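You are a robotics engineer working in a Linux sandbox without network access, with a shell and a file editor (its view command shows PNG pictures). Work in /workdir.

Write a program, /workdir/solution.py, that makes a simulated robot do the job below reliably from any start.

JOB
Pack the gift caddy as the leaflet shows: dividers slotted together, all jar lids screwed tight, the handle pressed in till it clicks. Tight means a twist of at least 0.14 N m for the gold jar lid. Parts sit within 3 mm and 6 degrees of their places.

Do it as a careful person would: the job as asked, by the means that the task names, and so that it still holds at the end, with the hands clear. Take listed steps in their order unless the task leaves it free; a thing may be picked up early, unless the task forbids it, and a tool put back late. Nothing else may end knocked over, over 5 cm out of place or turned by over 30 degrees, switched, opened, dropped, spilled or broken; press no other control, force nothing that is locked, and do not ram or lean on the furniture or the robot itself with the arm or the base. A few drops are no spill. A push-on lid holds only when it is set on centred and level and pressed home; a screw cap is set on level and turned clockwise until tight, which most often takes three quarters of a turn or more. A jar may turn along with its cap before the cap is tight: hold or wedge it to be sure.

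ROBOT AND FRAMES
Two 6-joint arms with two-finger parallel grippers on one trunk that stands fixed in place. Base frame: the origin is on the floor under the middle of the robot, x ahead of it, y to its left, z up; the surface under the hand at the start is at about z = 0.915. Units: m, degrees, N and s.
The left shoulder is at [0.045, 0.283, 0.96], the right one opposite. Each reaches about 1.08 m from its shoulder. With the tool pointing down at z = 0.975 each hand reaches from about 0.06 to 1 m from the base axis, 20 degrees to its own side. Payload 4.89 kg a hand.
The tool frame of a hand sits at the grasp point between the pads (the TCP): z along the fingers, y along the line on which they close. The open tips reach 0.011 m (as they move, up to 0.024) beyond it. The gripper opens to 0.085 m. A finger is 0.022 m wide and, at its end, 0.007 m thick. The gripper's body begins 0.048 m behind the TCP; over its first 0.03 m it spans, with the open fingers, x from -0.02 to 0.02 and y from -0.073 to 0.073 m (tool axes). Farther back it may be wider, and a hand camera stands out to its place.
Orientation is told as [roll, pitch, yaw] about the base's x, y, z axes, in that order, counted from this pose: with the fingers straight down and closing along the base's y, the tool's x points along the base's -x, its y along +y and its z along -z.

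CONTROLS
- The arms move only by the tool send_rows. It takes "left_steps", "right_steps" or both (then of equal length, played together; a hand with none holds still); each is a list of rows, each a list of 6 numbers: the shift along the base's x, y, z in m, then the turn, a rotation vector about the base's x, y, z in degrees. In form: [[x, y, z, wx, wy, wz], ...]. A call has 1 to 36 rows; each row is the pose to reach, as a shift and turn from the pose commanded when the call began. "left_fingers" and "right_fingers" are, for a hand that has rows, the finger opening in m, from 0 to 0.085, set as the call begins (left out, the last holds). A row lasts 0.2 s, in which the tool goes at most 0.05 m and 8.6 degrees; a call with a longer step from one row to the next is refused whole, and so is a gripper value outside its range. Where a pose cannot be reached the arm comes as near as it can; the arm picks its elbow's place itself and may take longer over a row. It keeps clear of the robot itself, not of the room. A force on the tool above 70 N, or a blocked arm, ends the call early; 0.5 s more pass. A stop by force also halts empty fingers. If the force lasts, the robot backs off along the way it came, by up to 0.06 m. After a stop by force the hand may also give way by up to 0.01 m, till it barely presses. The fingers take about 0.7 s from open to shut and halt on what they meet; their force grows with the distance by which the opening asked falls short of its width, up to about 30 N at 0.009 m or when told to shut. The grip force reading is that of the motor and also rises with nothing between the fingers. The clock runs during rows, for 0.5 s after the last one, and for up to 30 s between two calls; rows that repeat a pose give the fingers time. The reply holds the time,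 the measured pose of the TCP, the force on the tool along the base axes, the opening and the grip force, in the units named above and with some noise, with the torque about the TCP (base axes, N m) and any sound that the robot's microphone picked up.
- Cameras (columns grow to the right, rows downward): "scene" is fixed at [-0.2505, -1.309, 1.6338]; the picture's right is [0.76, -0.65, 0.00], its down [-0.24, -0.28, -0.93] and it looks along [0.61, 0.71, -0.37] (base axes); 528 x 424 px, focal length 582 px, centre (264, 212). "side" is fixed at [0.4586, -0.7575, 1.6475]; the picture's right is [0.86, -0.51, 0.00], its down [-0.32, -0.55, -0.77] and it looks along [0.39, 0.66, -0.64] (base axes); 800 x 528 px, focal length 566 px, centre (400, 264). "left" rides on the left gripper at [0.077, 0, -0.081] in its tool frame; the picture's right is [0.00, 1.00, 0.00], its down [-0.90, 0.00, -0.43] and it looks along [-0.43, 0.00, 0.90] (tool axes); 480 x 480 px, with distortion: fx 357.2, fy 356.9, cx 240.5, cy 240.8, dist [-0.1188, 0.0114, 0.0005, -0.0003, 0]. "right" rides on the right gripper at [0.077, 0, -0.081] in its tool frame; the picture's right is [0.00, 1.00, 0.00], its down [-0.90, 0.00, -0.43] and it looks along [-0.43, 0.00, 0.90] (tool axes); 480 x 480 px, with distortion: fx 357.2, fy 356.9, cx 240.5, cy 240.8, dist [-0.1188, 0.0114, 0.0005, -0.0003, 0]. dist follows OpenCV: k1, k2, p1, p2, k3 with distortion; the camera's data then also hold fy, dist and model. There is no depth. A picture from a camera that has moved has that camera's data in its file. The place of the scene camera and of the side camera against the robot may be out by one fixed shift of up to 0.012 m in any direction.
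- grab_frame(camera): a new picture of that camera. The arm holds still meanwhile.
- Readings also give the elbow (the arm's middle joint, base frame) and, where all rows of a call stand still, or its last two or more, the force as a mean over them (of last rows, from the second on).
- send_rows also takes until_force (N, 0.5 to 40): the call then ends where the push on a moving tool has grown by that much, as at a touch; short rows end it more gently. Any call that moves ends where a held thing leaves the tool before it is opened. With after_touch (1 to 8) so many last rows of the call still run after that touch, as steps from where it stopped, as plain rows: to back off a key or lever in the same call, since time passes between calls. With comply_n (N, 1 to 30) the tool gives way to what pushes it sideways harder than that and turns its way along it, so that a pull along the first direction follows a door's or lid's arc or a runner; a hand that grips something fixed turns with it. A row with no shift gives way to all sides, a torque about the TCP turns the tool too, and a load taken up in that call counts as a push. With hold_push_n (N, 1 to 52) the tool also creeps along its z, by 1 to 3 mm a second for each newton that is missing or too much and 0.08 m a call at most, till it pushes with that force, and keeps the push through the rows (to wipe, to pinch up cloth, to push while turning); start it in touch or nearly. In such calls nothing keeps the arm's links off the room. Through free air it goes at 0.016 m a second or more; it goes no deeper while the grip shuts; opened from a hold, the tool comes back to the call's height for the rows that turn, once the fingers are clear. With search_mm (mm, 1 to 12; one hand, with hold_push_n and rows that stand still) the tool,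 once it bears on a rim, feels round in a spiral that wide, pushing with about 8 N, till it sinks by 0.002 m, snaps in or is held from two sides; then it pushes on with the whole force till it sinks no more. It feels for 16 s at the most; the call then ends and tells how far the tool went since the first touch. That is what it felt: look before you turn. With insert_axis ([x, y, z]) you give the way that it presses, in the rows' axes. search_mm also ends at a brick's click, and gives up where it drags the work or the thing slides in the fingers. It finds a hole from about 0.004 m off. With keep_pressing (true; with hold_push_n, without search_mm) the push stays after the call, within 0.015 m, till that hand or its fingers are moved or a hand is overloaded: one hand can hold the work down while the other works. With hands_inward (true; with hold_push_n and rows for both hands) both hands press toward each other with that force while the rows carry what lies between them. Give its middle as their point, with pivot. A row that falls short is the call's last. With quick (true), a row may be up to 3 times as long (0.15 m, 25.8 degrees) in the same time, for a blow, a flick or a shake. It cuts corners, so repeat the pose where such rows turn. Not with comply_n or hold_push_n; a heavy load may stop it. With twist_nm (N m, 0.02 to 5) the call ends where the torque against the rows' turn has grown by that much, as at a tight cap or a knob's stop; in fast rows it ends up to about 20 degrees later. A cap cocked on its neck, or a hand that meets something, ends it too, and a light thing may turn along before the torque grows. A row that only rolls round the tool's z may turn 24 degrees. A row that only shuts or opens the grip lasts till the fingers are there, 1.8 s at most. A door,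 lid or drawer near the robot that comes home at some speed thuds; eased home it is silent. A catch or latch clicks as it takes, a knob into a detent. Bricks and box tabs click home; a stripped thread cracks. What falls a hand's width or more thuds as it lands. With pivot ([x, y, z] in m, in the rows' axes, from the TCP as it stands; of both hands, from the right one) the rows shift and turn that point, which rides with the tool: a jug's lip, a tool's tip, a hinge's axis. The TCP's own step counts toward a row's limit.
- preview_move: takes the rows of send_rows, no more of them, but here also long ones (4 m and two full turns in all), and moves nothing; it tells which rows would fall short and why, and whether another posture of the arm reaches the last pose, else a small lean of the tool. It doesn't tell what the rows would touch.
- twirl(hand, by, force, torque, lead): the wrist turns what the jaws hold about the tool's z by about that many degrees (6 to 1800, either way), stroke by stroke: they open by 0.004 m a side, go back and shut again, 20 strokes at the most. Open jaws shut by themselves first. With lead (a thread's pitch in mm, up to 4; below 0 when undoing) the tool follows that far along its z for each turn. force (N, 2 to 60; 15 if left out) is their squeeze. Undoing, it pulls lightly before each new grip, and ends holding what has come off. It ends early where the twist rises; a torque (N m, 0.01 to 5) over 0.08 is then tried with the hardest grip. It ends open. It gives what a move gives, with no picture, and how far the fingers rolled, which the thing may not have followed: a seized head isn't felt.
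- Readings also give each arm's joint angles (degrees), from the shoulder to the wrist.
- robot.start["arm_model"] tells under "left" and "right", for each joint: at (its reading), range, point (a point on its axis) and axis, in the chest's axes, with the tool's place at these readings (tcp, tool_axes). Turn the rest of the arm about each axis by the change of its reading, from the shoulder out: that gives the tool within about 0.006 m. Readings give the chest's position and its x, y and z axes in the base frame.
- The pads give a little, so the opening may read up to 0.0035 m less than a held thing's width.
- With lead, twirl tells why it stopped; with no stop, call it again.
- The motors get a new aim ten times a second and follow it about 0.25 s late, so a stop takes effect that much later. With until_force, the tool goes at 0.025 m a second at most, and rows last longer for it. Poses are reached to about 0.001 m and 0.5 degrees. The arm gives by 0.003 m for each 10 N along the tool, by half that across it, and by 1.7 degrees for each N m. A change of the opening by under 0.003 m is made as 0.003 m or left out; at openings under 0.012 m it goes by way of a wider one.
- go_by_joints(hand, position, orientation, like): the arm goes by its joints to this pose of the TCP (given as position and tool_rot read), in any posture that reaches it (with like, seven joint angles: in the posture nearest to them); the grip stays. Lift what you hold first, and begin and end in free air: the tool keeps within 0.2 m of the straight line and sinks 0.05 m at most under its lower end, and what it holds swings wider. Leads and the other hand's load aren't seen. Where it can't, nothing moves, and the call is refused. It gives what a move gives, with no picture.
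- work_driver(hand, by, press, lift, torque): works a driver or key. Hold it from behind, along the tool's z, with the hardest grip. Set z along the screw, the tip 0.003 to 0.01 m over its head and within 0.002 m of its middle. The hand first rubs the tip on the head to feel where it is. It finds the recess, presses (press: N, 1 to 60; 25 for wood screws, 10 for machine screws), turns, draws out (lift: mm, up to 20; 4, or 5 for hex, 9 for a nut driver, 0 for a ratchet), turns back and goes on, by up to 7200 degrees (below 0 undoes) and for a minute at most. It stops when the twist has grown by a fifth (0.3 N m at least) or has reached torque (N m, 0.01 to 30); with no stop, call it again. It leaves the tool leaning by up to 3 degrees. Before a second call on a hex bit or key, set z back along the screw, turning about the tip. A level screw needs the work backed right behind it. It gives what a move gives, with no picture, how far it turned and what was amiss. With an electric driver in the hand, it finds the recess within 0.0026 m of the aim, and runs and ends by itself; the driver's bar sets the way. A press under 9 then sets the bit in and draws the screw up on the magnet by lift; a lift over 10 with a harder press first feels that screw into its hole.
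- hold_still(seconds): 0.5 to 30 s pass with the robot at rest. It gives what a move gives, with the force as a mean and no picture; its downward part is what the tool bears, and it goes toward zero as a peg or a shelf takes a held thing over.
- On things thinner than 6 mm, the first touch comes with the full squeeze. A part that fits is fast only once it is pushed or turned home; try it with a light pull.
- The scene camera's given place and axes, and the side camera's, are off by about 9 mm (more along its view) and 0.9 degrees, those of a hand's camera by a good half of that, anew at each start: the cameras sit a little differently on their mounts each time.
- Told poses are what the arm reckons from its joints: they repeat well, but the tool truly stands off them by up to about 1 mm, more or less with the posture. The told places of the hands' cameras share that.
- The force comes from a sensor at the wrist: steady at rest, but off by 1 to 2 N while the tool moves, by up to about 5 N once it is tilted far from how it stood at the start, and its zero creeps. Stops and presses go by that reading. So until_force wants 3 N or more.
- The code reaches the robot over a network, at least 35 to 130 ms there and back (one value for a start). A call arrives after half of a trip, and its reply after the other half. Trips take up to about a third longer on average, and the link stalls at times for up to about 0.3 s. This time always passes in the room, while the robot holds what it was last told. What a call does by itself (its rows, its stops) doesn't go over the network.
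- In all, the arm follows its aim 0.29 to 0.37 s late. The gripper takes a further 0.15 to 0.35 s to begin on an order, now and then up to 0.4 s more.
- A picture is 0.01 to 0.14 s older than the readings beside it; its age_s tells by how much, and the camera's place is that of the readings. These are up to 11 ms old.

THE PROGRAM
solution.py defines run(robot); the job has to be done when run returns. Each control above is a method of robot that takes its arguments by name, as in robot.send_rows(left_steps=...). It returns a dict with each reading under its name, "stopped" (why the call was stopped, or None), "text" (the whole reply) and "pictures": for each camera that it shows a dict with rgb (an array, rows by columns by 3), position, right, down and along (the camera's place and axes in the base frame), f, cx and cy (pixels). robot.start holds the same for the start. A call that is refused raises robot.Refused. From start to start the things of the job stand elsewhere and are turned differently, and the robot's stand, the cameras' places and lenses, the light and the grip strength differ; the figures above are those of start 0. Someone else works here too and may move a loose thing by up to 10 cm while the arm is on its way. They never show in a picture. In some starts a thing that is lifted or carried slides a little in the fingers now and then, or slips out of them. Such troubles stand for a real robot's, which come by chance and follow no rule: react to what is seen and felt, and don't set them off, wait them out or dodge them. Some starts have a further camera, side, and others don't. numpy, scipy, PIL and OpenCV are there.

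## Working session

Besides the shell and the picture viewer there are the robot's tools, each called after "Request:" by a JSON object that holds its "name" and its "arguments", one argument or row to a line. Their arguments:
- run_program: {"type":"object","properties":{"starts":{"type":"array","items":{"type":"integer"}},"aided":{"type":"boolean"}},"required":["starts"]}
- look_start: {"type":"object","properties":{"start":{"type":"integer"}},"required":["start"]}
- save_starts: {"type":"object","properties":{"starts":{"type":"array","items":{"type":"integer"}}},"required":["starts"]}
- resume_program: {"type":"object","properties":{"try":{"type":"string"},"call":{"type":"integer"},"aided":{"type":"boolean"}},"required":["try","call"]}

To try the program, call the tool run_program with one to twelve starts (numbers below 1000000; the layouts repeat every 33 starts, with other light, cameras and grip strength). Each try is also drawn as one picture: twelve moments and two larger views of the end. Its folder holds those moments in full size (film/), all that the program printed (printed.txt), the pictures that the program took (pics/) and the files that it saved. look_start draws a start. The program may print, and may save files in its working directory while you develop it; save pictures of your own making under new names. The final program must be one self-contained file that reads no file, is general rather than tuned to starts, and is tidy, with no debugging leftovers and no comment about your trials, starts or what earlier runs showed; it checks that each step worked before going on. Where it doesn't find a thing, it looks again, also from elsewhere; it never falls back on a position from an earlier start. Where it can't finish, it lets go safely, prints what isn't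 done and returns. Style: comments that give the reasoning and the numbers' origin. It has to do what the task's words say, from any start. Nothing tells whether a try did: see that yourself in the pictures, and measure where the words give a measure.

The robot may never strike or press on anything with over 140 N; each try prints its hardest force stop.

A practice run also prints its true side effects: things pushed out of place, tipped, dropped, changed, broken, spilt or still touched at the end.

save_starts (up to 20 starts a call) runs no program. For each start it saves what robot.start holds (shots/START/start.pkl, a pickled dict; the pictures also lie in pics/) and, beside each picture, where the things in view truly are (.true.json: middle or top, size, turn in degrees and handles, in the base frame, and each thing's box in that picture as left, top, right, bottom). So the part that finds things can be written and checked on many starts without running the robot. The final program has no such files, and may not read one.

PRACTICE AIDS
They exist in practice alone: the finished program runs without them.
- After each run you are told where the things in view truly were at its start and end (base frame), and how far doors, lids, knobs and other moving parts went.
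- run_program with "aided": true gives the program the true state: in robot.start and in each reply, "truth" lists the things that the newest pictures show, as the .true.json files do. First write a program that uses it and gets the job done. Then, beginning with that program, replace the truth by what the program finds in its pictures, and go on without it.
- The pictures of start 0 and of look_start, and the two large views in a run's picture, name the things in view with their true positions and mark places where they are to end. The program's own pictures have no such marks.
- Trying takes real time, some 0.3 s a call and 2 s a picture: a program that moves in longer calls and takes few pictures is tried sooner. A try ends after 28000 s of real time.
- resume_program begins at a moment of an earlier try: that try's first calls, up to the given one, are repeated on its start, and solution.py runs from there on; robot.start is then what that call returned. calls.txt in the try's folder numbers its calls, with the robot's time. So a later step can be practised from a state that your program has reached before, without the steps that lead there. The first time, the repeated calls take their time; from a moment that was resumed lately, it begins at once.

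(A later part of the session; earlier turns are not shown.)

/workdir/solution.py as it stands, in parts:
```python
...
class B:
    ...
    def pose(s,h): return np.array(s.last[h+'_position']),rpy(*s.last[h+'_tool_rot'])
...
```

View /workdir/tmp/a.png

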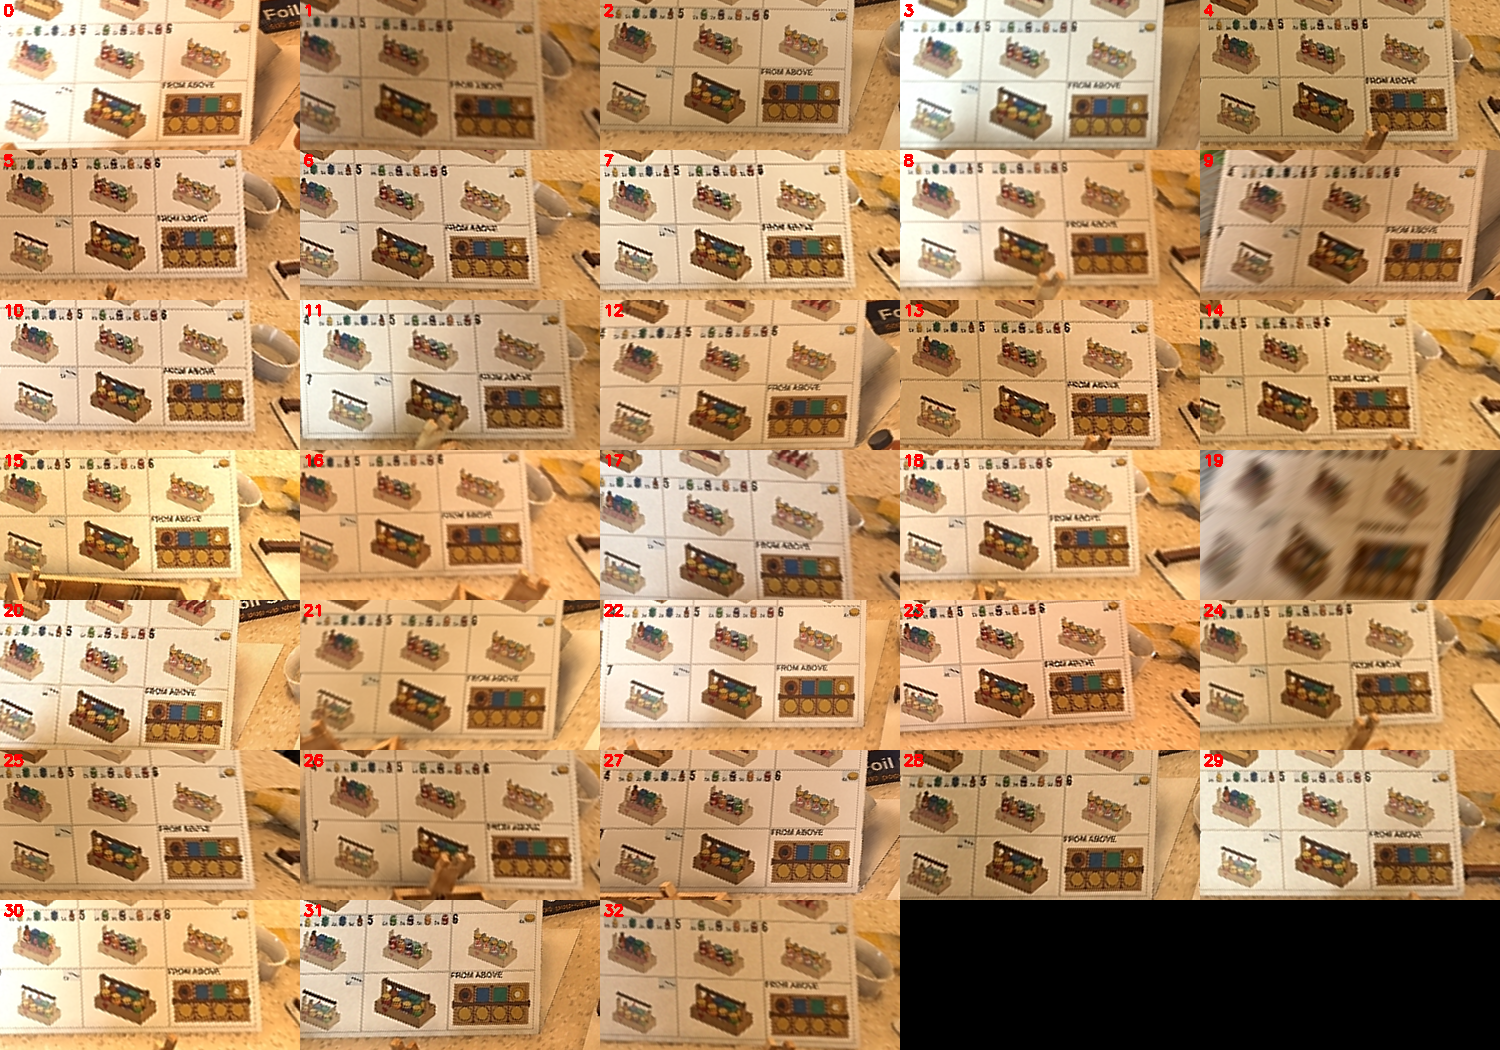

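```bash
cd /workdir; cat > dev/p10_motion.py <<'E'
import cv2
import numpy as np
from scipy import ndimage
from scipy.optimize import least_squares
from scipy.spatial.transform import Rotation

# ---------------------------------------------------------------------------------------------
# Frames and motion
# ---------------------------------------------------------------------------------------------

COUNTER = 0.915                               # height of the work top, from the task
DOWN = np.diag([-1.0, 1.0, -1.0])             # tool axes (columns) at roll = pitch = yaw = 0
UP = np.array([0.0, 0.0, 1.0])
CAMERA_AT = np.array([0.077, 0.0, -0.081])    # hand camera in the tool frame, from the task
CAMERA_ALONG = np.array([-0.4305, 0.0, 0.9026])
OPEN = 0.085


class Trouble(Exception):
    """A step did not work; the caller may try it again."""


def vec(*values):
    return np.array(values, float)


def unit(v):
    return v / np.linalg.norm(v)


def turn(rotvec_deg):
    return Rotation.from_rotvec(np.radians(rotvec_deg)).as_matrix()


def rotvec(R):
    return Rotation.from_matrix(R).as_rotvec(degrees=True)


def about_z(deg):
    return turn([0.0, 0.0, deg])


def heading(deg):
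    return vec(np.cos(np.radians(deg)), np.sin(np.radians(deg)), 0.0)


def bearing(v):
    return float(np.degrees(np.arctan2(v[1], v[0])))


def wrap(deg, period=360.0):
    return (deg + period / 2) % period - period / 2


def tool(yaw, lean=(0.0, 0.0, 0.0)):
    """Tool axes: fingers down, turned by yaw, then leaned by a level rotation vector."""
    return turn(lean) @ about_z(yaw) @ DOWN


def yaw_and_lean(R):
    """The inverse of tool()."""
    axis = np.cross(-UP, R[:, 2])
    size = np.linalg.norm(axis)
    lean = axis / max(size, 1e-12) * np.degrees(np.arctan2(size, -R[2, 2]))
    return bearing(-(turn(-lean) @ R)[:, 0]), lean


def tip_reach(width):
    """How far the finger tips stand beyond the TCP. Each finger swings on a 57 mm link, which
    gives the task's 11 mm when open and 24 mm when shut."""
    return 0.024 - 0.057 + np.sqrt(0.057 ** 2 - (width / 2 - 0.006) ** 2)


class Arm:
    """One arm with its gripper and camera. Every move is planned from the measured pose, so a
    stop or a row that falls short leaves no error behind."""

    def __init__(self, link, name):
        self.link, self.name = link, name
        self.side = 1.0 if name == "left" else -1.0
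        model = link.robot.start["arm_model"][name]
        self.shoulder = np.array(model["point"][0]) + link.robot.start["chest position"]
        self.mount = np.zeros(6)              # the camera's offset from its told place
        self.asked_width = OPEN

    def read(self, key):
        return np.array(self.link.reply[f"{self.name}_{key}"], float)

    @property
    def p(self):
        return self.read("position")

    @property
    def R(self):
        return Rotation.from_euler("xyz", self.read("tool_rot"), degrees=True).as_matrix() @ DOWN

    @property
    def width(self):
        return float(self.read("width"))

    @property
    def force(self):
        return self.read("wrist_force")

    @property
    def torque(self):
        return self.read("ft_torque")

    def posture(self, p, R):
        """(length to spare before the elbow is straight, turn of the last joint) at a pose.
        The link lengths are those of robot.start["arm_model"]: 0.425 + 0.392 m to the wrist,
        which stands 0.134 m beside the arm's plane, then 0.1 m and 0.242 m to the TCP."""
        w = p - 0.242 * R[:, 2] - self.shoulder
        out = np.hypot(w[0], w[1])
        if out < 0.25:
            return -1.0, 0.0
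        azimuth = bearing(w) + self.side * np.degrees(np.arcsin(0.134 / out))
        ahead, across = heading(azimuth), heading(azimuth + 90)
        link = unit(np.cross(R[:, 2], across))
        wrist = w - 0.1 * link
        spare = 0.817 - np.hypot(wrist @ ahead, wrist[2])
        roll = np.degrees(np.arctan2(-R[:, 0] @ np.cross(link, R[:, 2]), -R[:, 0] @ link))
        return spare, roll

    def can_reach(self, p, R, spare=0.004):
        left, roll = self.posture(p, R)
        return left >= spare and abs(roll) < 168     # the joint ends at 175 degrees

    def send(self, rows, fingers=None, **options):
        args = {f"{self.name}_steps": [[float(x) for x in row] for row in rows]}
        if fingers is not None:
            self.asked_width = args[f"{self.name}_fingers"] = float(np.clip(fingers, 0.0, OPEN))
        return self.link.call("send_rows", **args, **options)

    def path(self, points, R=None, fingers=None, step=0.04, **options):
        """Goes through the points, turning to R on the way; the reply tells of a stop.
        The yaw runs the way round that keeps the last joint inside its range."""
        p0, R0 = self.p, self.R
        R = R0 if R is None else R
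        corners = np.array([p0] + list(points))
        along = np.r_[0, np.cumsum(np.linalg.norm(np.diff(corners, axis=0), axis=1) + 1e-9)]
        (yaw0, lean0), (yaw1, lean1) = yaw_and_lean(R0), yaw_and_lean(R)
        roll = self.posture(corners[-1], R)[1] - self.posture(p0, R0)[1]
        sweep = roll + wrap(yaw1 - yaw0 - roll)
        # A row may turn 8.6 degrees; the ramps below make the fastest row 1.25 times the mean.
        count = 1.25 * max(along[-1] / step, np.hypot(sweep, np.linalg.norm(lean1 - lean0)) / 7.5)
        count = max(int(np.ceil(count)), 1)
        t = np.arange(1, count + 1) / count
        t = np.where(t < 0.2, t * t / 0.32, np.where(t > 0.8, 1 - (1 - t) ** 2 / 0.32, 1.25 * t - 0.125))
        poses = [(np.array([np.interp(s * along[-1], along, c) for c in corners.T]),
                  tool(yaw0 + s * sweep, lean0 + s * (lean1 - lean0))) for s in t]
        poses.append(poses[-1])
        # Calls of 22 rows stay under half a turn, where a rotation vector is unambiguous.
        for chunk in np.array_split(np.arange(len(poses)), int(np.ceil(len(poses) / 22))):
            rows = [np.r_[poses[i][0] - p0, rotvec(poses[i][1] @ R0.T)] for i in chunk]
            reply = self.send(rows, fingers, **options)
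            if reply["stopped"]:
                break
            p0, R0 = poses[chunk[-1]]
            fingers = None
        return reply

    def go(self, p, R=None, via=(), fingers=None, step=0.04, exact=False):
        """A move through free air that has to arrive."""
        R = self.R if R is None else R
        reply = self.path([*via, p], R, fingers, step)
        if reply["stopped"]:
            raise Trouble(f"the {self.name} arm was stopped: {reply['stopped']}")
        for _ in range(3):
            miss, twist = np.linalg.norm(self.p - p), np.linalg.norm(rotvec(R @ self.R.T))
            if (miss < 0.0003 and twist < 0.15) if exact else (miss < 0.003 and twist < 1.5):
                break
            self.path([p], R)
        if np.linalg.norm(self.p - p) > 0.004:
            raise Trouble(f"the {self.name} arm does not reach {np.round(p, 3)}")

    def fingers(self, width):
        self.send([np.zeros(6)] * 2, width)
        return self.width

    def picture(self):
        shot = self.link.robot.grab_frame(camera=self.name)["pictures"][self.name]
        return View(shot, self)


class Link:
    """The robot, with its newest readings."""

    def __init__(self, robot):
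        self.robot, self.reply = robot, robot.start

    def call(self, control, **args):
        self.reply = getattr(self.robot, control)(**args)
        return self.reply

E
cat > dev/x_collect.py <<'E'
import pickle
SHOTS={}
class View:
    def __init__(s,shot,arm): s.d=dict(shot=shot,p=arm.p,R=arm.R,width=arm.width,arm=arm.name)
def run(robot):
    link=Link(robot); L,Rr=Arm(link,'left'),Arm(link,'right')
    T=robot.start['truth']; G={t['name']:t for t in T}
    def snap(a,name):
        SHOTS[name]=a.picture().d
        print(name,a.p,a.read('tool_rot'),np.round(a.posture(a.p,a.R),3),a.read('joint angles'))
    def look(a,name,target,dist,R,**k):
        p=np.array(target)-R@CAMERA_ALONG*dist-R@CAMERA_AT
        if not a.can_reach(p,R): print('unreachable',name); return
        a.go(p,R,**k); snap(a,name)
    for a,y in ((L,0.25),(Rr,-0.25)):
        n=a.name[0]
        p=vec(0.58,y,1.10)
        a.go(p,tool(0)); snap(a,n+'cal0')
        a.go(p,tool(90)); snap(a,n+'cal1')
        a.go(p+[0,0,0.05],tool(45,(0,15,0))); snap(a,n+'cal2')
        a.go(p+[0,0,-0.02],tool(-45,(10,10,0))); snap(a,n+'cal3')
        a.go(p,tool(-90)); snap(a,n+'cal4')
        a.go(p,tool(0),fingers=0.0); snap(a,n+'cal5')
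        a.fingers(0.045); snap(a,n+'cal6')
        a.go(vec(0.66,0.55*a.side,1.28),tool(0),fingers=OPEN); snap(a,n+'ov0')
        a.go(vec(0.66,0.18*a.side,1.28),tool(0)); snap(a,n+'ov1')
        if a is L:
            c=vec(*G['pine gift caddy']['centre'][:2],0.95)
            look(a,'cad0',c,0.36,tool(0))
            look(a,'cad1',c,0.34,tool(80))
            look(a,'cad2',c,0.34,tool(-80))
            d=vec(*G['long card divider']['centre'][:2],0.95)+[-0.09,0,0]
            look(a,'brd0',d,0.33,tool(0))
            look(a,'brd1',d,0.30,tool(80))
            look(a,'brd2',d,0.30,tool(-80))
            a.go(vec(0.45,0.45,1.25),tool(0))
        else:
            c=vec(*G['strawberry jam jar']['centre'][:2],0.95)+[0.03,0,0]
            look(a,'try0',c,0.34,tool(0))
            look(a,'try1',c,0.32,tool(80,(0,-5,0)))
            look(a,'try2',c,0.32,tool(-80,(0,-5,0)))
    pickle.dump(dict(shots=SHOTS,truth=T),open('data.pkl','wb'))
E
cat dev/p10_motion.py dev/x_collect.py > solution.py
```

```text
(no output)
```

Request:
{"name": "run_program", "arguments": {
  "starts": [0,10],
  "aided": true
}}

```text
start 0: the program ran to its end; ended at 100 s after 58 calls; force stops 0; side effects: none; picture: runs/005_start0/film.png
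truly, at the start (base frame, m): pine gift caddy middle [0.733, 0.084, 0.983], turned -172.0 degrees; long card divider middle [0.884, 0.473, 0.945], turned -81.0 degrees; short card divider middle [0.814, 0.533, 0.945], turned -81.0 degrees; short card divider middle [0.76, 0.524, 0.945], turned -81.0 degrees; short card divider middle [0.705, 0.515, 0.945], turned -81.0 degrees; strawberry jam jar middle [0.853, -0.345, 0.957], turned -85.0 degrees; apricot jam jar middle [0.841, -0.206, 0.957], turned -85.0 degrees; blueberry jam jar middle [0.85, -0.443, 0.957], turned 177.0 degrees; mint jelly jar middle [0.847, -0.276, 0.957], turned -85.0 degrees; maple syrup bottle middle [0.92, -0.234, 0.97], turned -85.0 degrees; blue tea tin middle [0.766, 0.378, 0.962], turned -81.0 degrees; teal cocoa tin middle [0.841, 0.39, 0.962], turned -81.0 degrees; honey bottle middle [0.917, -0.4, 0.97], turned 97.0 degrees; gold jar lid middle [0.769, -0.212, 0.93], turned -85.0 degrees; gold jar lid middle [0.775, -0.282, 0.93], turned -85.0 degrees; gold jar lid middle [0.781, -0.352, 0.93], turned -85.0 degrees
truly, at the end (base frame, m): pine gift caddy middle [0.733, 0.084, 0.983], turned -172.0 degrees; long card divider middle [0.884, 0.473, 0.945], turned -81.0 degrees; short card divider middle [0.814, 0.533, 0.945], turned -81.0 degrees; short card divider middle [0.76, 0.524, 0.945], turned -81.0 degrees; short card divider middle [0.705, 0.515, 0.945], turned -81.0 degrees; strawberry jam jar middle [0.853, -0.345, 0.957], turned -85.0 degrees; apricot jam jar middle [0.841, -0.206, 0.957], turned -85.0 degrees; blueberry jam jar middle [0.85, -0.443, 0.957], turned 177.0 degrees; mint jelly jar middle [0.847, -0.276, 0.957], turned -85.0 degrees; maple syrup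 bottle middle [0.92, -0.234, 0.97], turned -85.0 degrees; blue tea tin middle [0.766, 0.378, 0.962], turned -81.0 degrees; teal cocoa tin middle [0.841, 0.39, 0.962], turned -81.0 degrees; honey bottle middle [0.917, -0.4, 0.97], turned 97.0 degrees; gold jar lid middle [0.769, -0.212, 0.93], turned -85.0 degrees; gold jar lid middle [0.775, -0.282, 0.93], turned -85.0 degrees; gold jar lid middle [0.781, -0.352, 0.93], turned -85.0 degrees
 0.203 -36.549] [  7.9  13.3   0.   82.5  84.4  98.7 -36.6]
lcal4 [0.58   0.25   1.1011] [  0.   -0.2 -89.9] [  0.241 -86.065] [  3.8   5.4   0.   90.5  95.9  89.8 -86.1]
lcal5 [0.58   0.2501 1.0996] [-0.1  0.1 -0.3] [0.242 3.567] [ 3.9  5.5  0.  90.6 96.  89.9  3.6]
lcal6 [0.58   0.2501 1.0996] [-0.1  0.1 -0.3] [0.242 3.567] [ 3.9  5.5  0.  90.6 96.  89.9  3.6]
lov0 [0.66   0.5501 1.2797] [-0.1  0.1  0.2] [  0.065 -24.661] [-24.9  19.6   0.   46.1  65.6  89.9 -24.7]
lov1 [0.6595 0.18   1.2803] [0.1 0.1 0.2] [ 0.043 10.072] [ 9.9 25.6  0.  37.2 62.7 90.1 10.1]
cad0 [0.6556 0.0837 1.1937] [-0.1 -0.2 -0.3] [ 0.075 17.841] [18.2 26.5  0.  49.5 76.1 90.  17.9]
cad1 [0.7205 0.0162 1.1758] [ 0.   0.  80.1] [1.20000e-02 1.01572e+02] [ 21.5  46.1   0.   19.4  65.4  90.  101.5]
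cad2 [0.7214 0.1524 1.1761] [  0.   0. -80.] [ 6.2000e-02 -6.8797e+01] [ 11.2  31.2   0.   44.8  76.1  90.  -68.8]
brd0 [0.729  0.4726 1.1663] [ 0.3 -0.2  0. ] [  0.103 -15.928] [-15.9  23.4   0.   58.   81.7  90.2 -16. ]
brd1 [0.7846 0.4215 1.14  ] [-0.2  0.3 80.1] [ 0.074 69.206] [-10.9  31.8   0.   49.3  81.2  89.7  69.2]
brd2 [0.7848 0.5248 1.14  ] [  0.1  -0.3 -80.1] [ 6.8000e-02 -9.8975e+01] [-18.9  33.3   0.   46.9  80.3  89.7 -99. ]
rcal0 [ 0.5801 -0.2499  1.1001] [ 0.   0.  -0.1] [ 0.241 -4.036] [ 3.9  5.5  0.  90.5 96.  90.   4. ]
rcal1 [ 0.5801 -0.2498  1.1003] [ 0.1 -0.1 89.8] [ 0.241 85.902] [  3.9   5.5   0.   90.4  95.8  89.9 -85.9]
rcal2 [ 0.5799 -0.2503  1.1494] [10.7 10.5 46.4] [ 0.149 41.999] [  3.5  14.3   0.   70.3  69.6  89.2 -42. ]
rcal3 [ 0.5803 -0.2503  1.0808] [  0.2  14.3 -45.2] [  0.224 -43.577] [-0.7  9.8  0.  86.9 86.5 79.9 43.6]
rcal4 [ 0.5795 -0.2496  1.0993] [  0.    0.1 -89.8] [  0.242 -93.727] [ 3.9  5.4  0.  90.6 96.1 89.9 93.7]
rcal5 [ 0.5797 -0.2497  1.1004] [-0.2 -0.3 -0.2] [ 0.243 -4.261] [ 4.   5.3  0.  90.7 96.3 90.2  4.3]
rcal6 [ 0.5797 -0.2497  1.1004] [-0.2 -0.3 -0.3] [ 0.243 -4.362] [ 4.   5.3  0.  90.7 96.3 90.2  4.3]
rov0 [ 0.66   -0.5507  1.2801] [0.1 0.2 0.3] [ 0.064 25.195] [-24.9  19.7   0.   45.8  65.3  89.9 -25.2]
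rov1 [ 0.66   -0.1796  1.2797] [-0.1 -0.2 -0.2] [  0.044 -10.121] [ 9.9 25.4  0.  37.7 63.2 90.1 10.1]
try0 [ 0.8138 -0.3455  1.1764] [ 0.  -0.2 -0.2] [0.026 4.35 ] [-4.5 40.7  0.  29.1 69.9 90.  -4.4]
try1 [ 0.8545 -0.4045  1.156 ] [-5.  -0.4 80.2] [2.8000e-02 8.8853e+01] [ -8.7  42.6   0.   30.3  77.9  89.7 -88.8]
try2 [ 0.854  -0.2856  1.1557] [  5.1  -0.9 -80.1] [ 2.0000e-02 -8.0091e+01] [ 0.  45.4  0.  25.4 76.  90.  80.1]

start 10: the program ran to its end; ended at 98 s after 55 calls; force stops 0; side effects: none; picture: runs/005_start10/film.png
truly, at the start (base frame, m): pine gift caddy middle [0.742, 0.074, 0.983], turned 83.0 degrees; long card divider middle [0.896, 0.483, 0.945], turned -94.0 degrees; short card divider middle [0.841, 0.557, 0.945], turned -94.0 degrees; short card divider middle [0.786, 0.56, 0.945], turned -94.0 degrees; short card divider middle [0.731, 0.564, 0.945], turned -94.0 degrees; strawberry jam jar middle [0.836, -0.315, 0.957], turned -91.0 degrees; apricot jam jar middle [0.839, -0.175, 0.957], turned -91.0 degrees; blueberry jam jar middle [0.905, -0.473, 0.939], turned -179.0 degrees; mint jelly jar middle [0.838, -0.245, 0.957], turned -91.0 degrees; maple syrup bottle middle [0.914, -0.212, 0.97], turned -91.0 degrees; blue tea tin middle [0.76, 0.417, 0.962], turned -94.0 degrees; teal cocoa tin middle [0.835, 0.412, 0.962], turned -94.0 degrees; honey bottle middle [0.929, -0.352, 0.97], turned 3.0 degrees; gold jar lid middle [0.767, -0.174, 0.93], turned -91.0 degrees; gold jar lid middle [0.766, -0.243, 0.93], turned -91.0 degrees; gold jar lid middle [0.764, -0.313, 0.93], turned -91.0 degrees
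truly, at the end (base frame, m): pine gift caddy middle [0.742, 0.074, 0.983], turned 83.0 degrees; long card divider middle [0.896, 0.483, 0.945], turned -94.0 degrees; short card divider middle [0.841, 0.557, 0.945], turned -94.0 degrees; short card divider middle [0.786, 0.56, 0.945], turned -94.0 degrees; short card divider middle [0.731, 0.564, 0.945], turned -94.0 degrees; strawberry jam jar middle [0.836, -0.315, 0.957], turned -91.0 degrees; apricot jam jar middle [0.839, -0.175, 0.957], turned -91.0 degrees; blueberry jam jar middle [0.905, -0.473, 0.939], turned -179.0 degrees; mint jelly jar middle [0.838, -0.245, 0.957], turned -91.0 degrees; maple syrup bottle middle [0.914, -0.212, 0.97], turned -91.0 degrees; blue tea tin middle [0.76, 0.417, 0.962], turned -94.0 degrees; teal cocoa tin middle [0.835, 0.412, 0.962], turned -94.0 degrees; honey bottle middle [0.929, -0.352, 0.97], turned 3.0 degrees; gold jar lid middle [0.767, -0.174, 0.93], turned -91.0 degrees; gold jar lid middle [0.766, -0.243, 0.93], turned -91.0 degrees; gold jar lid middle [0.764, -0.313, 0.93], turned -91.0 degrees
611] [ 3.6 14.3  0.  70.2 69.7 89.3 48.6]
lcal3 [0.5799 0.2495 1.0807] [ -0.1  14.3 -45.1] [  0.201 -36.41 ] [  7.8  13.3   0.   82.3  84.1  98.5 -36.4]
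lcal4 [0.5796 0.2506 1.0997] [  0.1   0.1 -89.9] [  0.243 -85.997] [  3.9   5.4   0.   90.7  96.1  90.1 -86. ]
lcal5 [0.5803 0.2497 1.0997] [ 0.  -0.1  0.1] [0.242 4.049] [ 3.9  5.4  0.  90.6 96.2 90.   4. ]
lcal6 [0.5803 0.2497 1.0998] [ 0.  -0.2  0.1] [0.242 4.052] [ 3.9  5.4  0.  90.6 96.2 90.   4. ]
lov0 [0.6601 0.5503 1.2801] [ 0.  -0.1  0.1] [  0.066 -24.784] [-24.9  19.4   0.   46.3  65.9  89.9 -24.8]
lov1 [0.6597 0.1797 1.2797] [-0.3  0.2  0.1] [0.043 9.832] [ 9.7 25.6  0.  37.3 62.7 89.6  9.8]
cad0 [0.6643 0.0743 1.1943] [ 0.   0.  -0.4] [ 0.064 18.27 ] [18.7 28.9  0.  45.7 74.6 90.  18.3]
unreachable cad1
cad2 [0.7295 0.1421 1.1759] [  0.   -0.1 -79.9] [ 5.3000e-02 -6.8048e+01] [ 11.8  33.4   0.   41.4  74.8  89.9 -68. ]
brd0 [0.7411 0.483  1.1671] [0.1 0.1 0. ] [  0.09  -16.548] [-16.6  25.7   0.   54.5  80.2  90.1 -16.5]
brd1 [0.797  0.4313 1.1398] [ 0.2  0.1 80. ] [6.2000e-02 6.8631e+01] [-11.4  34.4   0.   45.   79.2  90.   68.6]
brd2 [0.7974 0.5346 1.1397] [ -0.3   0.  -80. ] [ 5.4000e-02 -9.9172e+01] [-19.1  36.2   0.   42.1  78.   90.  -99.1]
rcal0 [ 0.5801 -0.2497  1.0995] [0.  0.1 0. ] [ 0.241 -3.966] [ 4.   5.5  0.  90.5 96.  90.   4. ]
rcal1 [ 0.5796 -0.2506  1.1003] [ 0.2  0.  89.9] [ 0.241 86.031] [  3.9   5.5   0.   90.4  95.8  89.9 -86. ]
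rcal2 [ 0.5798 -0.2499  1.1498] [10.3 10.3 45.9] [ 0.15  41.481] [  3.6  14.    0.   70.6  70.1  89.2 -41.5]
rcal3 [ 0.5803 -0.25    1.0805] [  0.2  14.1 -44.8] [  0.224 -43.331] [-0.6  9.8  0.  87.  86.7 80.1 43.3]
rcal4 [ 0.58   -0.2499  1.0997] [  0.1   0.4 -89.9] [  0.243 -93.67 ] [ 3.8  5.4  0.  90.7 96.2 89.6 93.7]
rcal5 [ 0.58   -0.2498  1.1   ] [ 0.  -0.2  0. ] [ 0.242 -3.965] [ 4.   5.4  0.  90.7 96.3 90.   4. ]
rcal6 [ 0.5801 -0.2498  1.1   ] [ 0.  -0.2 -0.1] [ 0.242 -4.065] [ 4.   5.4  0.  90.7 96.3 90.   4. ]
rov0 [ 0.6603 -0.5505  1.2799] [-0.1  0.   0. ] [ 0.065 24.823] [-24.8  19.5   0.   46.1  65.7  90.1 -24.8]
rov1 [ 0.6596 -0.1797  1.2806] [-0.2  0.   0. ] [ 0.043 -9.953] [ 9.9 25.6  0.  37.1 62.7 90.2  9.9]
try0 [ 0.7969 -0.3155  1.1752] [ 0.3 -0.1  0. ] [0.038 2.394] [-2.4 37.4  0.  34.8 72.3 89.7 -2.4]
try1 [ 0.8374 -0.3743  1.1565] [-5.  -0.7 79.7] [4.200e-02 8.631e+01] [ -6.7  38.8   0.   36.8  80.6  89.7 -86.3]
try2 [ 0.8371 -0.2554  1.1562] [  4.8  -1.1 -79.8] [ 2.8000e-02 -8.2125e+01] [ 2.4 42.8  0.  29.9 77.6 90.4 82.1]
```

```bash
cd /workdir; cat > tmp/dm.py <<'E'
import sys,pickle,cv2,numpy as np
# dm.py out scale cols run names...
out=sys.argv[1]; sc=float(sys.argv[2]); cols=int(sys.argv[3]); ims=[]
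for a in sys.argv[4:]:
    if '/' in a: D=pickle.load(open(a+'/data.pkl','rb'))['shots']; tag=a.split('start')[-1]; continue
    if a not in D: continue
    im=cv2.resize(np.ascontiguousarray(D[a]['shot']['rgb'][::-1,::-1,::-1]),None,fx=sc,fy=sc,interpolation=cv2.INTER_CUBIC)
    cv2.putText(im,tag+' '+a,(5,15),0,0.5,(0,255,255),1); ims.append(im)
while len(ims)%cols: ims.append(ims[0]*0)
cv2.imwrite(out,np.vstack([np.hstack(ims[i:i+cols]) for i in range(0,len(ims),cols)]))
E
python3 tmp/dm.py tmp/a.png 1 4 runs/005_start10 lcal0 lcal1 lcal5 lcal6 lov0 lov1 rov1 rov0 cad0 cad2 brd0 brd1 try0 try1 try2 rcal2
```

```text
(no output)
```

View /workdir/tmp/a.png

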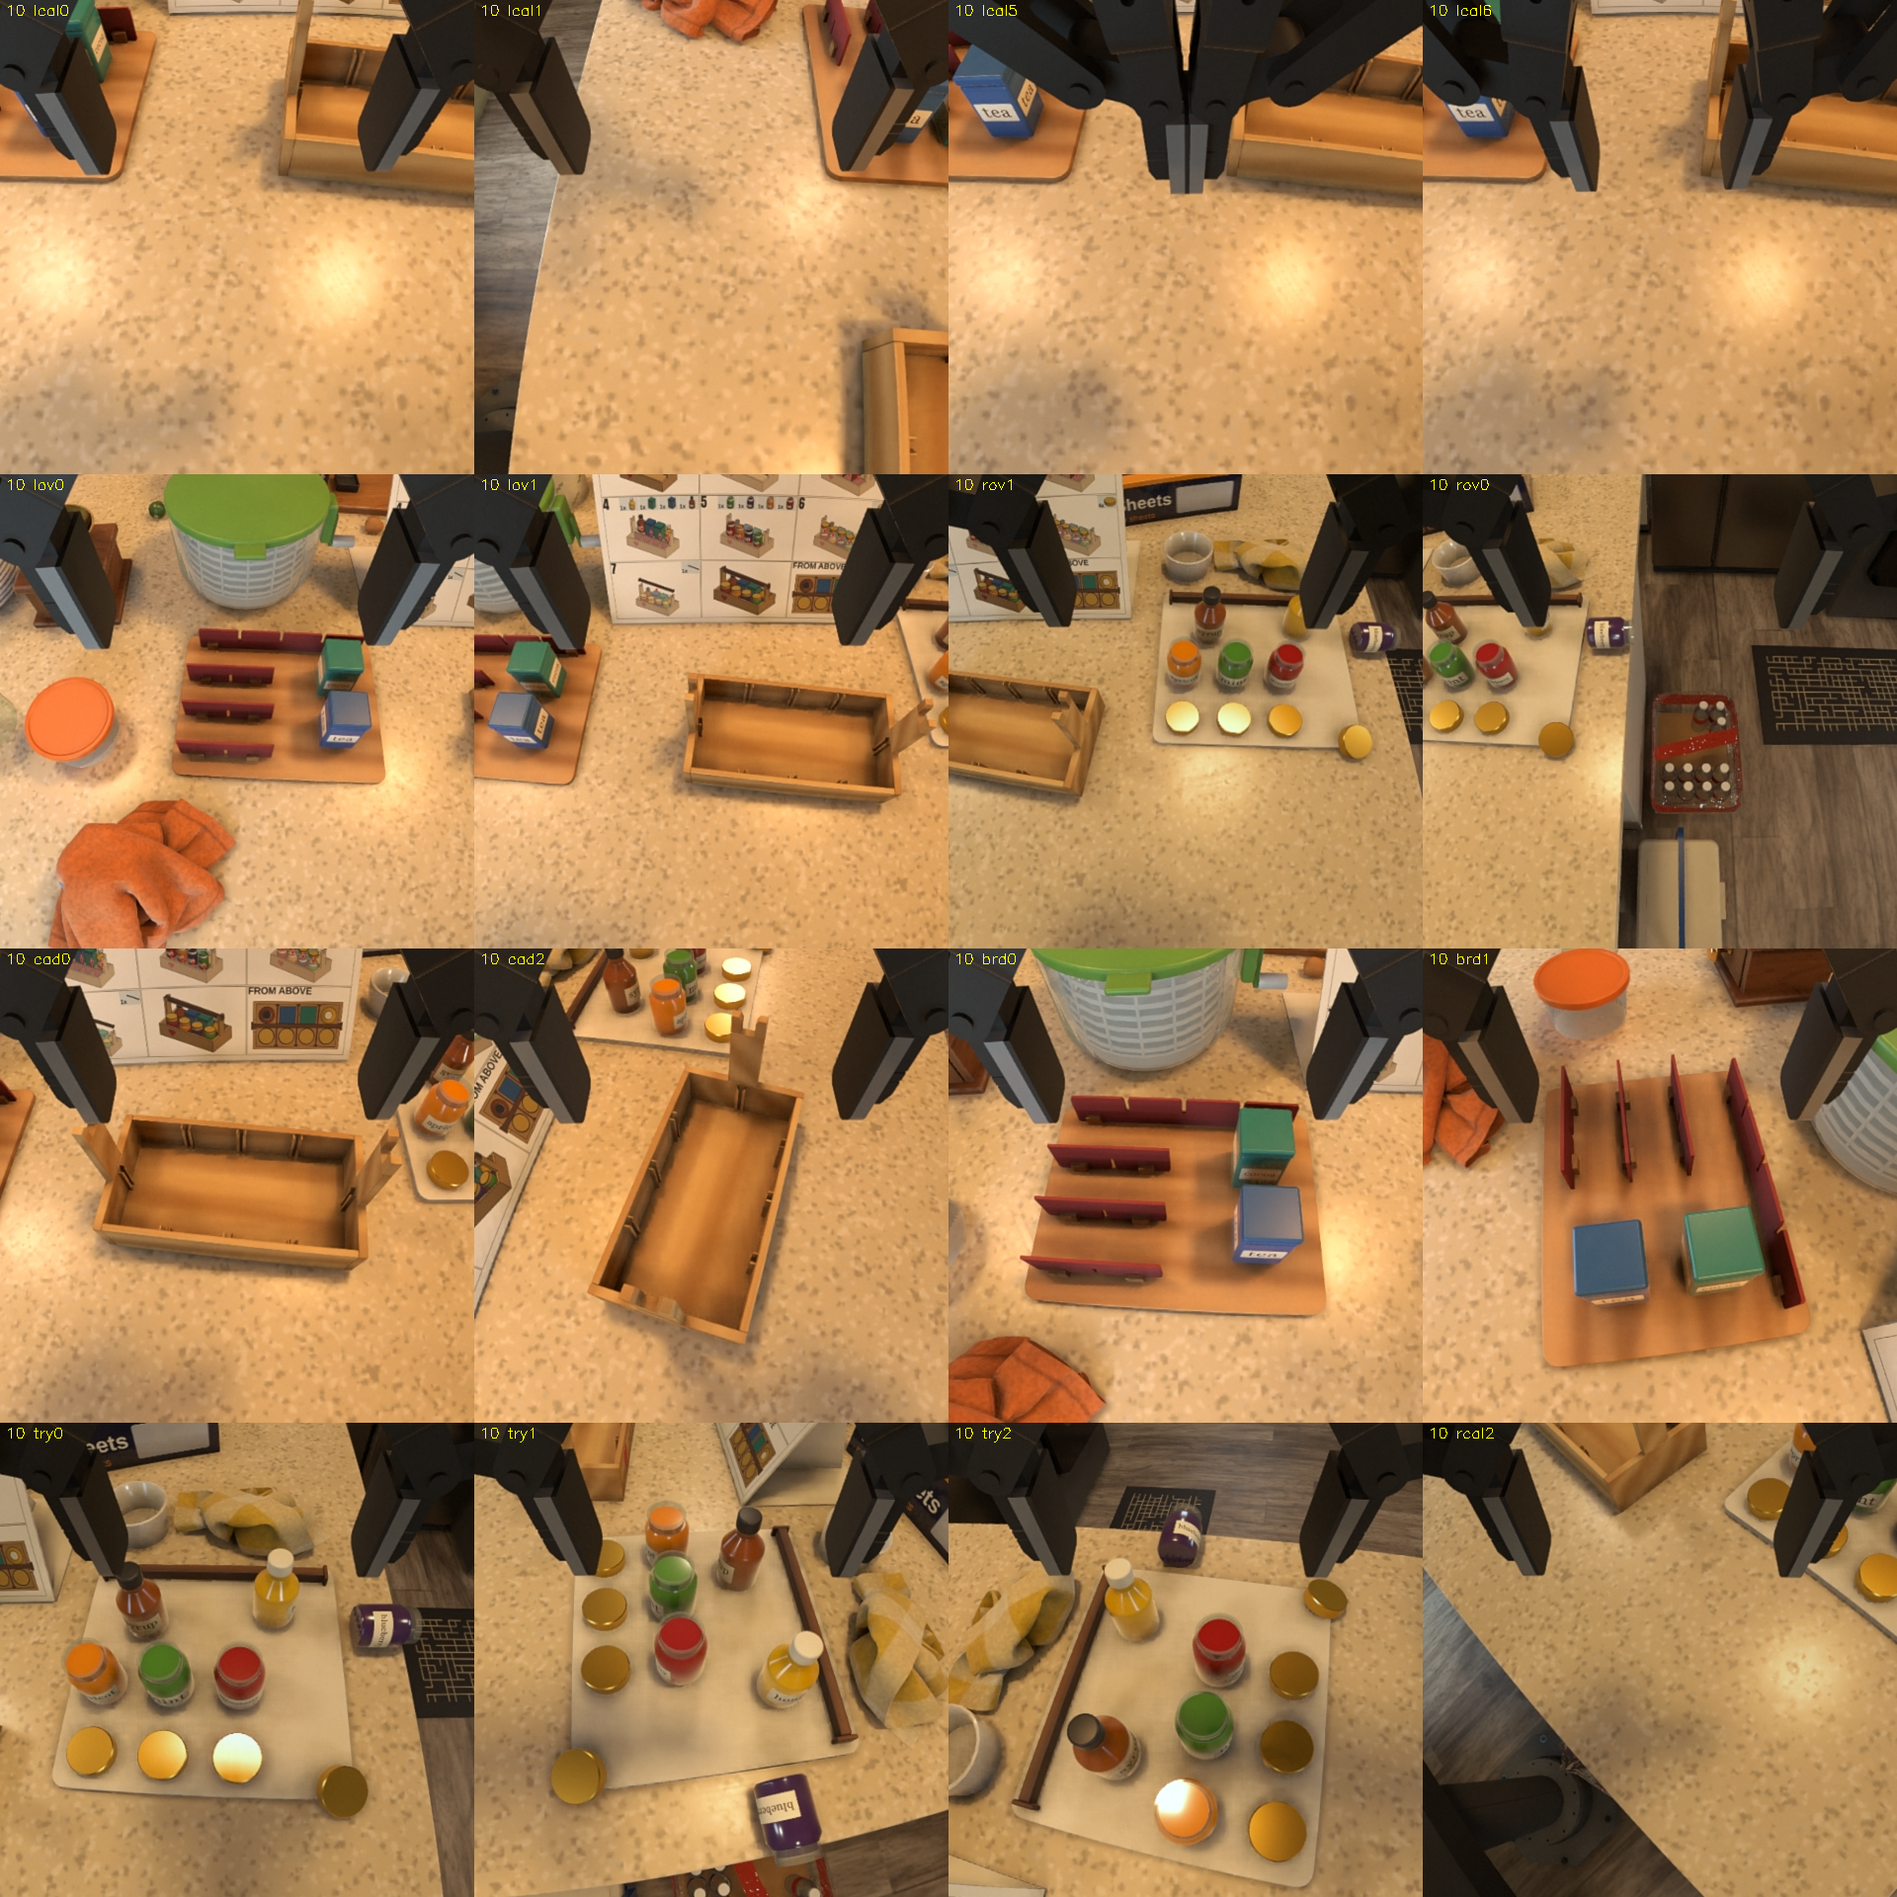

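```bash
cd /workdir; cat > dev/p20_view.py <<'E'

# ---------------------------------------------------------------------------------------------
# Pictures
# ---------------------------------------------------------------------------------------------

class View:
    """A hand camera's picture with the geometry to go between pixels and the base frame."""

    def __init__(self, shot, arm):
        self.rgb = np.asarray(shot["rgb"])[..., :3].astype(np.float32)
        self.told_p = np.array(shot["position"], float)
        axes = np.array([shot["right"], shot["down"], shot["along"]], float).T
        self.told_axes = Rotation.from_matrix(axes).as_matrix()
        self.K = vec([shot["f"], 0, shot["cx"]], [0, shot["fy"], shot["cy"]], [0, 0, 1])
        self.dist = np.array(shot["dist"], float)
        self.tool_p, self.tool_R, self.width = arm.p, arm.R, arm.width
        self.set_mount(arm.mount)
        self.clear = self.outside_fingers()

    def set_mount(self, mount):
        self.p = self.told_p + self.told_axes @ mount[:3]
        self.axes = self.told_axes @ turn(mount[3:])

    def project(self, points):
        """Pixels of points; those far outside the lens's field come out off the picture."""
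        c = (points - self.p) @ self.axes
        depth = np.maximum(c[..., 2], 1e-3)
        x, y = c[..., 0] / depth, c[..., 1] / depth
        r2 = np.minimum(x * x + y * y, 2.0)
        k1, k2, p1, p2, k3 = self.dist
        radial = 1 + r2 * (k1 + r2 * (k2 + r2 * k3))
        u = x * radial + 2 * p1 * x * y + p2 * (r2 + 2 * x * x)
        v = y * radial + 2 * p2 * x * y + p1 * (r2 + 2 * y * y)
        return np.stack([u * self.K[0, 0] + self.K[0, 2], v * self.K[1, 1] + self.K[1, 2]], -1)

    def rays(self, pixels):
        flat = cv2.undistortPointsIter(np.array(pixels, float).reshape(-1, 1, 2), self.K, self.dist,
                                       None, None, (cv2.TERM_CRITERIA_COUNT, 12, 0))[:, 0]
        return np.c_[flat, np.ones(len(flat))] @ self.axes.T

    def on_level(self, pixels, z):
        """Where the pixels' rays meet the level plane at height z."""
        rays = self.rays(pixels)
        return self.p + rays * ((z - self.p[2]) / np.minimum(rays[:, 2:], -1e-3))

    def outside_fingers(self):
        """Mask of the pixels that the camera's own gripper leaves free."""
        hidden = np.zeros(self.rgb.shape[:2], np.uint8)
        tip = tip_reach(self.width)
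        # Cuts through a finger, as the pictures show it: (behind the tip, half width, thickness).
        cuts = [(0.0, 0.011, 0.007), (0.007, 0.011, 0.012), (0.028, 0.013, 0.016),
                (0.042, 0.019, 0.030), (0.065, 0.019, 0.050), (0.085, 0.019, 0.060)]
        for side in (-1, 1):
            for pair in zip(cuts, cuts[1:]):
                corners = vec(*[(x * half, side * (self.width / 2 + y * thick), tip - back)
                                for back, half, thick in pair for x in (-1, 1) for y in (0, 1)])
                pixels = self.project(self.tool_p + corners @ self.tool_R.T)
                cv2.fillConvexPoly(hidden, cv2.convexHull(np.round(pixels).astype(np.int32)), 1)
        return (cv2.dilate(hidden, np.ones((7, 7), np.uint8)) == 0).astype(np.float32)

    def sample(self, image, pixels):
        """Bilinear values of a picture-sized array at pixels of any shape; 0 outside."""
        flat = np.clip(pixels, -9, 2000).reshape(-1, 2).astype(np.float32)
        padded = np.pad(flat, ((0, -len(flat) % 512), (0, 0))).reshape(-1, 512, 2)
        values = cv2.remap(image, padded, None, cv2.INTER_LINEAR)
        return values.reshape(-1, *image.shape[2:])[:len(flat)].reshape(pixels.shape[:-1] + image.shape[2:])

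    def sees(self, points):
        return self.sample(self.clear, self.project(points)) > 0.99


def level_grid(centre, half, step, z):
    """Points of a level square, indexed [x, y]."""
    ticks = np.arange(-half, half + step / 2, step)
    x, y = np.meshgrid(centre[0] + ticks, centre[1] + ticks, indexing="ij")
    return np.stack([x, y, np.full_like(x, z)], -1)


def speckle(view, grid):
    """The picture laid onto a grid with only its fine pattern left, and where it is valid."""
    pixels = view.project(grid)
    grey = np.log(view.sample(view.rgb, pixels).mean(-1) + 10)
    fine = cv2.GaussianBlur(grey, (0, 0), 1.0) - cv2.GaussianBlur(grey, (0, 0), 5.0)
    return fine, view.sample(view.clear, pixels) > 0.99


def peak_offset(a, b, c):
    """Where a parabola through three equally spaced values peaks, from the middle one."""
    return np.clip(0.5 * (a - c) / np.minimum(a - 2 * b + c, -1e-9), -0.5, 0.5)


def speckle_matches(one, other, grid, search):
    """Pixel pairs that show the same spot of the counter in two views."""
    (a, a_valid), (b, b_valid) = speckle(one, grid), speckle(other, grid)
    half, pairs = 20, []
    edge = half + search
    for i in range(edge, len(grid) - edge, 24):
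        for j in range(edge, len(grid) - edge, 24):
            patch = np.s_[i - half:i + half + 1, j - half:j + half + 1]
            # Speckle is faint; a strong pattern is the edge of something that stands up.
            if not (a_valid[patch].all() and b_valid[patch].all()) or np.abs(a[patch]).max() > 0.2:
                continue
            score = cv2.matchTemplate(b[i - edge:i + edge + 1, j - edge:j + edge + 1], a[patch],
                                      cv2.TM_CCOEFF_NORMED)
            r, c = np.unravel_index(score.argmax(), score.shape)
            if score[r, c] > 0.65 and 0 < r < 2 * search and 0 < c < 2 * search:
                shift = vec(r - search + peak_offset(*score[r - 1:r + 2, c]),
                            c - search + peak_offset(*score[r, c - 1:c + 2]), 0)
                pairs.append([grid[i, j], grid[i, j] + shift * (grid[1, 0, 0] - grid[0, 0, 0])])
    pairs = np.array(pairs).reshape(-1, 2, 3)
    return one.project(pairs[:, 0]), other.project(pairs[:, 1])


def solve_mount(views):
    """The camera's offset on its mount: the one with which all views lay the counter's speckle
    on the same spots. Returns it with the remaining misfit (m) and the number of matches."""
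    centre = np.mean([v.tool_p for v in views], 0)
    grid = level_grid(centre, 0.15, 0.0006, COUNTER)
    x = np.zeros(7)                                   # shift, turn, height of the counter
    spread = vec(0.005, 0.005, 0.005, 0.6, 0.6, 0.6, 0.001)     # the task's error figures
    for search in (34, 6):                            # 20 mm covers twice the mount's error
        sets = [(a, b, *speckle_matches(a, b, grid, search))
                for k, a in enumerate(views) for b in views[k + 1:]]
        sets = [s for s in sets if len(s[2])]
        if sum(len(s[2]) for s in sets) < 60:
            return x[:6], np.inf, 0

        def misfit(x):
            for v in views:
                v.set_mount(x[:6])
            gaps = [(a.on_level(pa, COUNTER + x[6]) - b.on_level(pb, COUNTER + x[6]))[:, :2]
                    for a, b, pa, pb in sets]
            return np.r_[np.concatenate(gaps).ravel() / 0.0002, x / spread]

        x = least_squares(misfit, x, loss="soft_l1", x_scale=spread).x
        gaps = misfit(x)[:-7] * 0.0002
    solve_mount.h = x[6]
    return x[:6], float(np.median(np.abs(gaps))), len(gaps) // 2

E
cat > dev/offline.py <<'E'
import pickle,glob,os,sys,time,types
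src=''.join(open(f).read() for f in sorted(glob.glob('/workdir/dev/p[0-9]*.py')))
exec(compile(src,'parts','exec'))
np.set_printoptions(precision=4,suppress=True,linewidth=170)
def load(run): return pickle.load(open(run+'/data.pkl','rb'))
def mkview(d,mount=None):
    arm=types.SimpleNamespace(p=d['p'],R=d['R'],width=d['width'],mount=np.zeros(6) if mount is None else mount)
    return View(d['shot'],arm)
def mounts(run):
    f=run+'/mounts.pkl'
    if not os.path.exists(f):
        S=load(run)['shots']
        pickle.dump({h:solve_mount([mkview(S[f'{h[0]}cal{i}']) for i in range(5)])[0] for h in('left','right')},open(f,'wb'))
    return pickle.load(open(f,'rb'))
def views(run):
    D=load(run); M=mounts(run)
    return {k:mkview(d,M[d['arm']]) for k,d in D['shots'].items()},D['truth']
def bgr(v,sc=1): return cv2.resize(np.ascontiguousarray(v.rgb[...,::-1].astype(np.uint8)),None,fx=sc,fy=sc,interpolation=cv2.INTER_CUBIC)
def dots(im,px,col,sc=1,r=1):
    for u,w in np.reshape(px,(-1,2)):
        if abs(u)<5000 and abs(w)<5000: cv2.circle(im,(int((u+.5)*sc*16-8),int((w+.5)*sc*16-8)),int(r*16),col,-1,cv2.LINE_AA,4)
def grid_im(ims,cols):
    ims=list(ims); H=max(i.shape[0] for i in ims); W=max(i.shape[1] for i in ims)
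    ims=[cv2.copyMakeBorder(i,0,H-i.shape[0],0,W-i.shape[1],cv2.BORDER_CONSTANT) for i in ims]
    while len(ims)%cols: ims.append(ims[0]*0)
    return np.vstack([np.hstack(ims[i:i+cols]) for i in range(0,len(ims),cols)])
E
cat > tmp/t1.py <<'E'
exec(open('/workdir/dev/offline.py').read())
ims=[]
for run in sorted(glob.glob('runs/005_*')):
    S=load(run)['shots']
    for h in 'lr':
        for sel in ([0,1,2,3,4],[0,1,4],[1,2,3,4]):
            t=time.time(); m,e,n=solve_mount([mkview(S[f'{h}cal{i}']) for i in sel]); print(run,h,sel,m[:3]*1000,m[3:],'h',round(solve_mount.h*1000,2),'err',round(e*1000,3),n,round(time.time()-t,1))
            if len(sel)==5: M=m
        for k in (0,5,6):
            v=mkview(S[f'{h}cal{k}'],M)
            # rectify onto plane x=+0.011 of the tool
            yy,zz=np.meshgrid(np.linspace(-0.06,0.06,601),np.linspace(-0.025,0.03,276))
            P=v.tool_p+np.stack([yy*0+0.011,-yy,zz],-1)@v.tool_R.T
            px=v.project(P); im=v.sample(v.rgb,px)[...,::-1]; im=(255*(im/255)**0.6).astype(np.uint8).copy()
            im[v.sample(v.clear,px)>0.5,0]=255
            tip=tip_reach(v.width)
            for y in(-v.width/2,v.width/2): cv2.drawMarker(im,(int(round((y+.06)*5000)),int(round((tip+.025)*5000))),(0,0,255),0,15)
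            ims.append(im)
cv2.imwrite('tmp/a.png',grid_im(ims,3))
E
python3 tmp/t1.py
```

```text
runs/005_start0 l [0, 1, 2, 3, 4] [-4.3094 -4.0003  0.9571] [-0.6258 -0.2314  0.2599] h 0.75 err 0.089 2746 2.3
runs/005_start0 l [0, 1, 4] [20.7909 -2.0945  5.1959] [-0.5644 -8.1854 16.6229] h -0.0 err 0.091 742 0.8
runs/005_start0 l [1, 2, 3, 4] [-4.4558 -3.9168  0.8555] [-0.6097 -0.191   0.1355] h 0.79 err 0.06 1641 1.3
runs/005_start0 r [0, 1, 2, 3, 4] [-1.0605  1.4466 -3.2097] [-0.3839  0.0671 -0.412 ] h -0.67 err 0.095 2818 2.2
runs/005_start0 r [0, 1, 4] [30.0169  0.1777 48.3278] [ -0.3955 -12.5927  26.14  ] h 0.09 err 0.078 646 1.0
runs/005_start0 r [1, 2, 3, 4] [-1.0301  1.684  -3.589 ] [-0.3546  0.0738 -0.4975] h -0.42 err 0.07 1690 1.4
runs/005_start10 l [0, 1, 2, 3, 4] [ 1.467   1.3499 -2.7817] [-0.1366 -0.2254  0.8198] h 0.91 err 0.098 2746 2.1
runs/005_start10 l [0, 1, 4] [  2.0838 -15.6725  98.9541] [-0.1768 -0.8033  2.0765] h 0.8 err 0.061 367 0.6
runs/005_start10 l [1, 2, 3, 4] [ 1.588   1.5069 -3.3976] [-0.1371 -0.241   0.8172] h 1.34 err 0.055 1654 1.3
runs/005_start10 r [0, 1, 2, 3, 4] [  0.1655  -7.4082 -12.2119] [ 0.1074  0.4251 -0.4702] h 1.33 err 0.123 2922 2.2
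runs/005_start10 r [0, 1, 4] [3.1326 0.2616 1.3981] [ 0.1924 -0.5601  1.8056] h 1.33 err inf 0 0.6
runs/005_start10 r [1, 2, 3, 4] [  0.1765  -7.4541 -12.1515] [ 0.1084  0.431  -0.5697] h 1.24 err 0.118 1728 1.3
```

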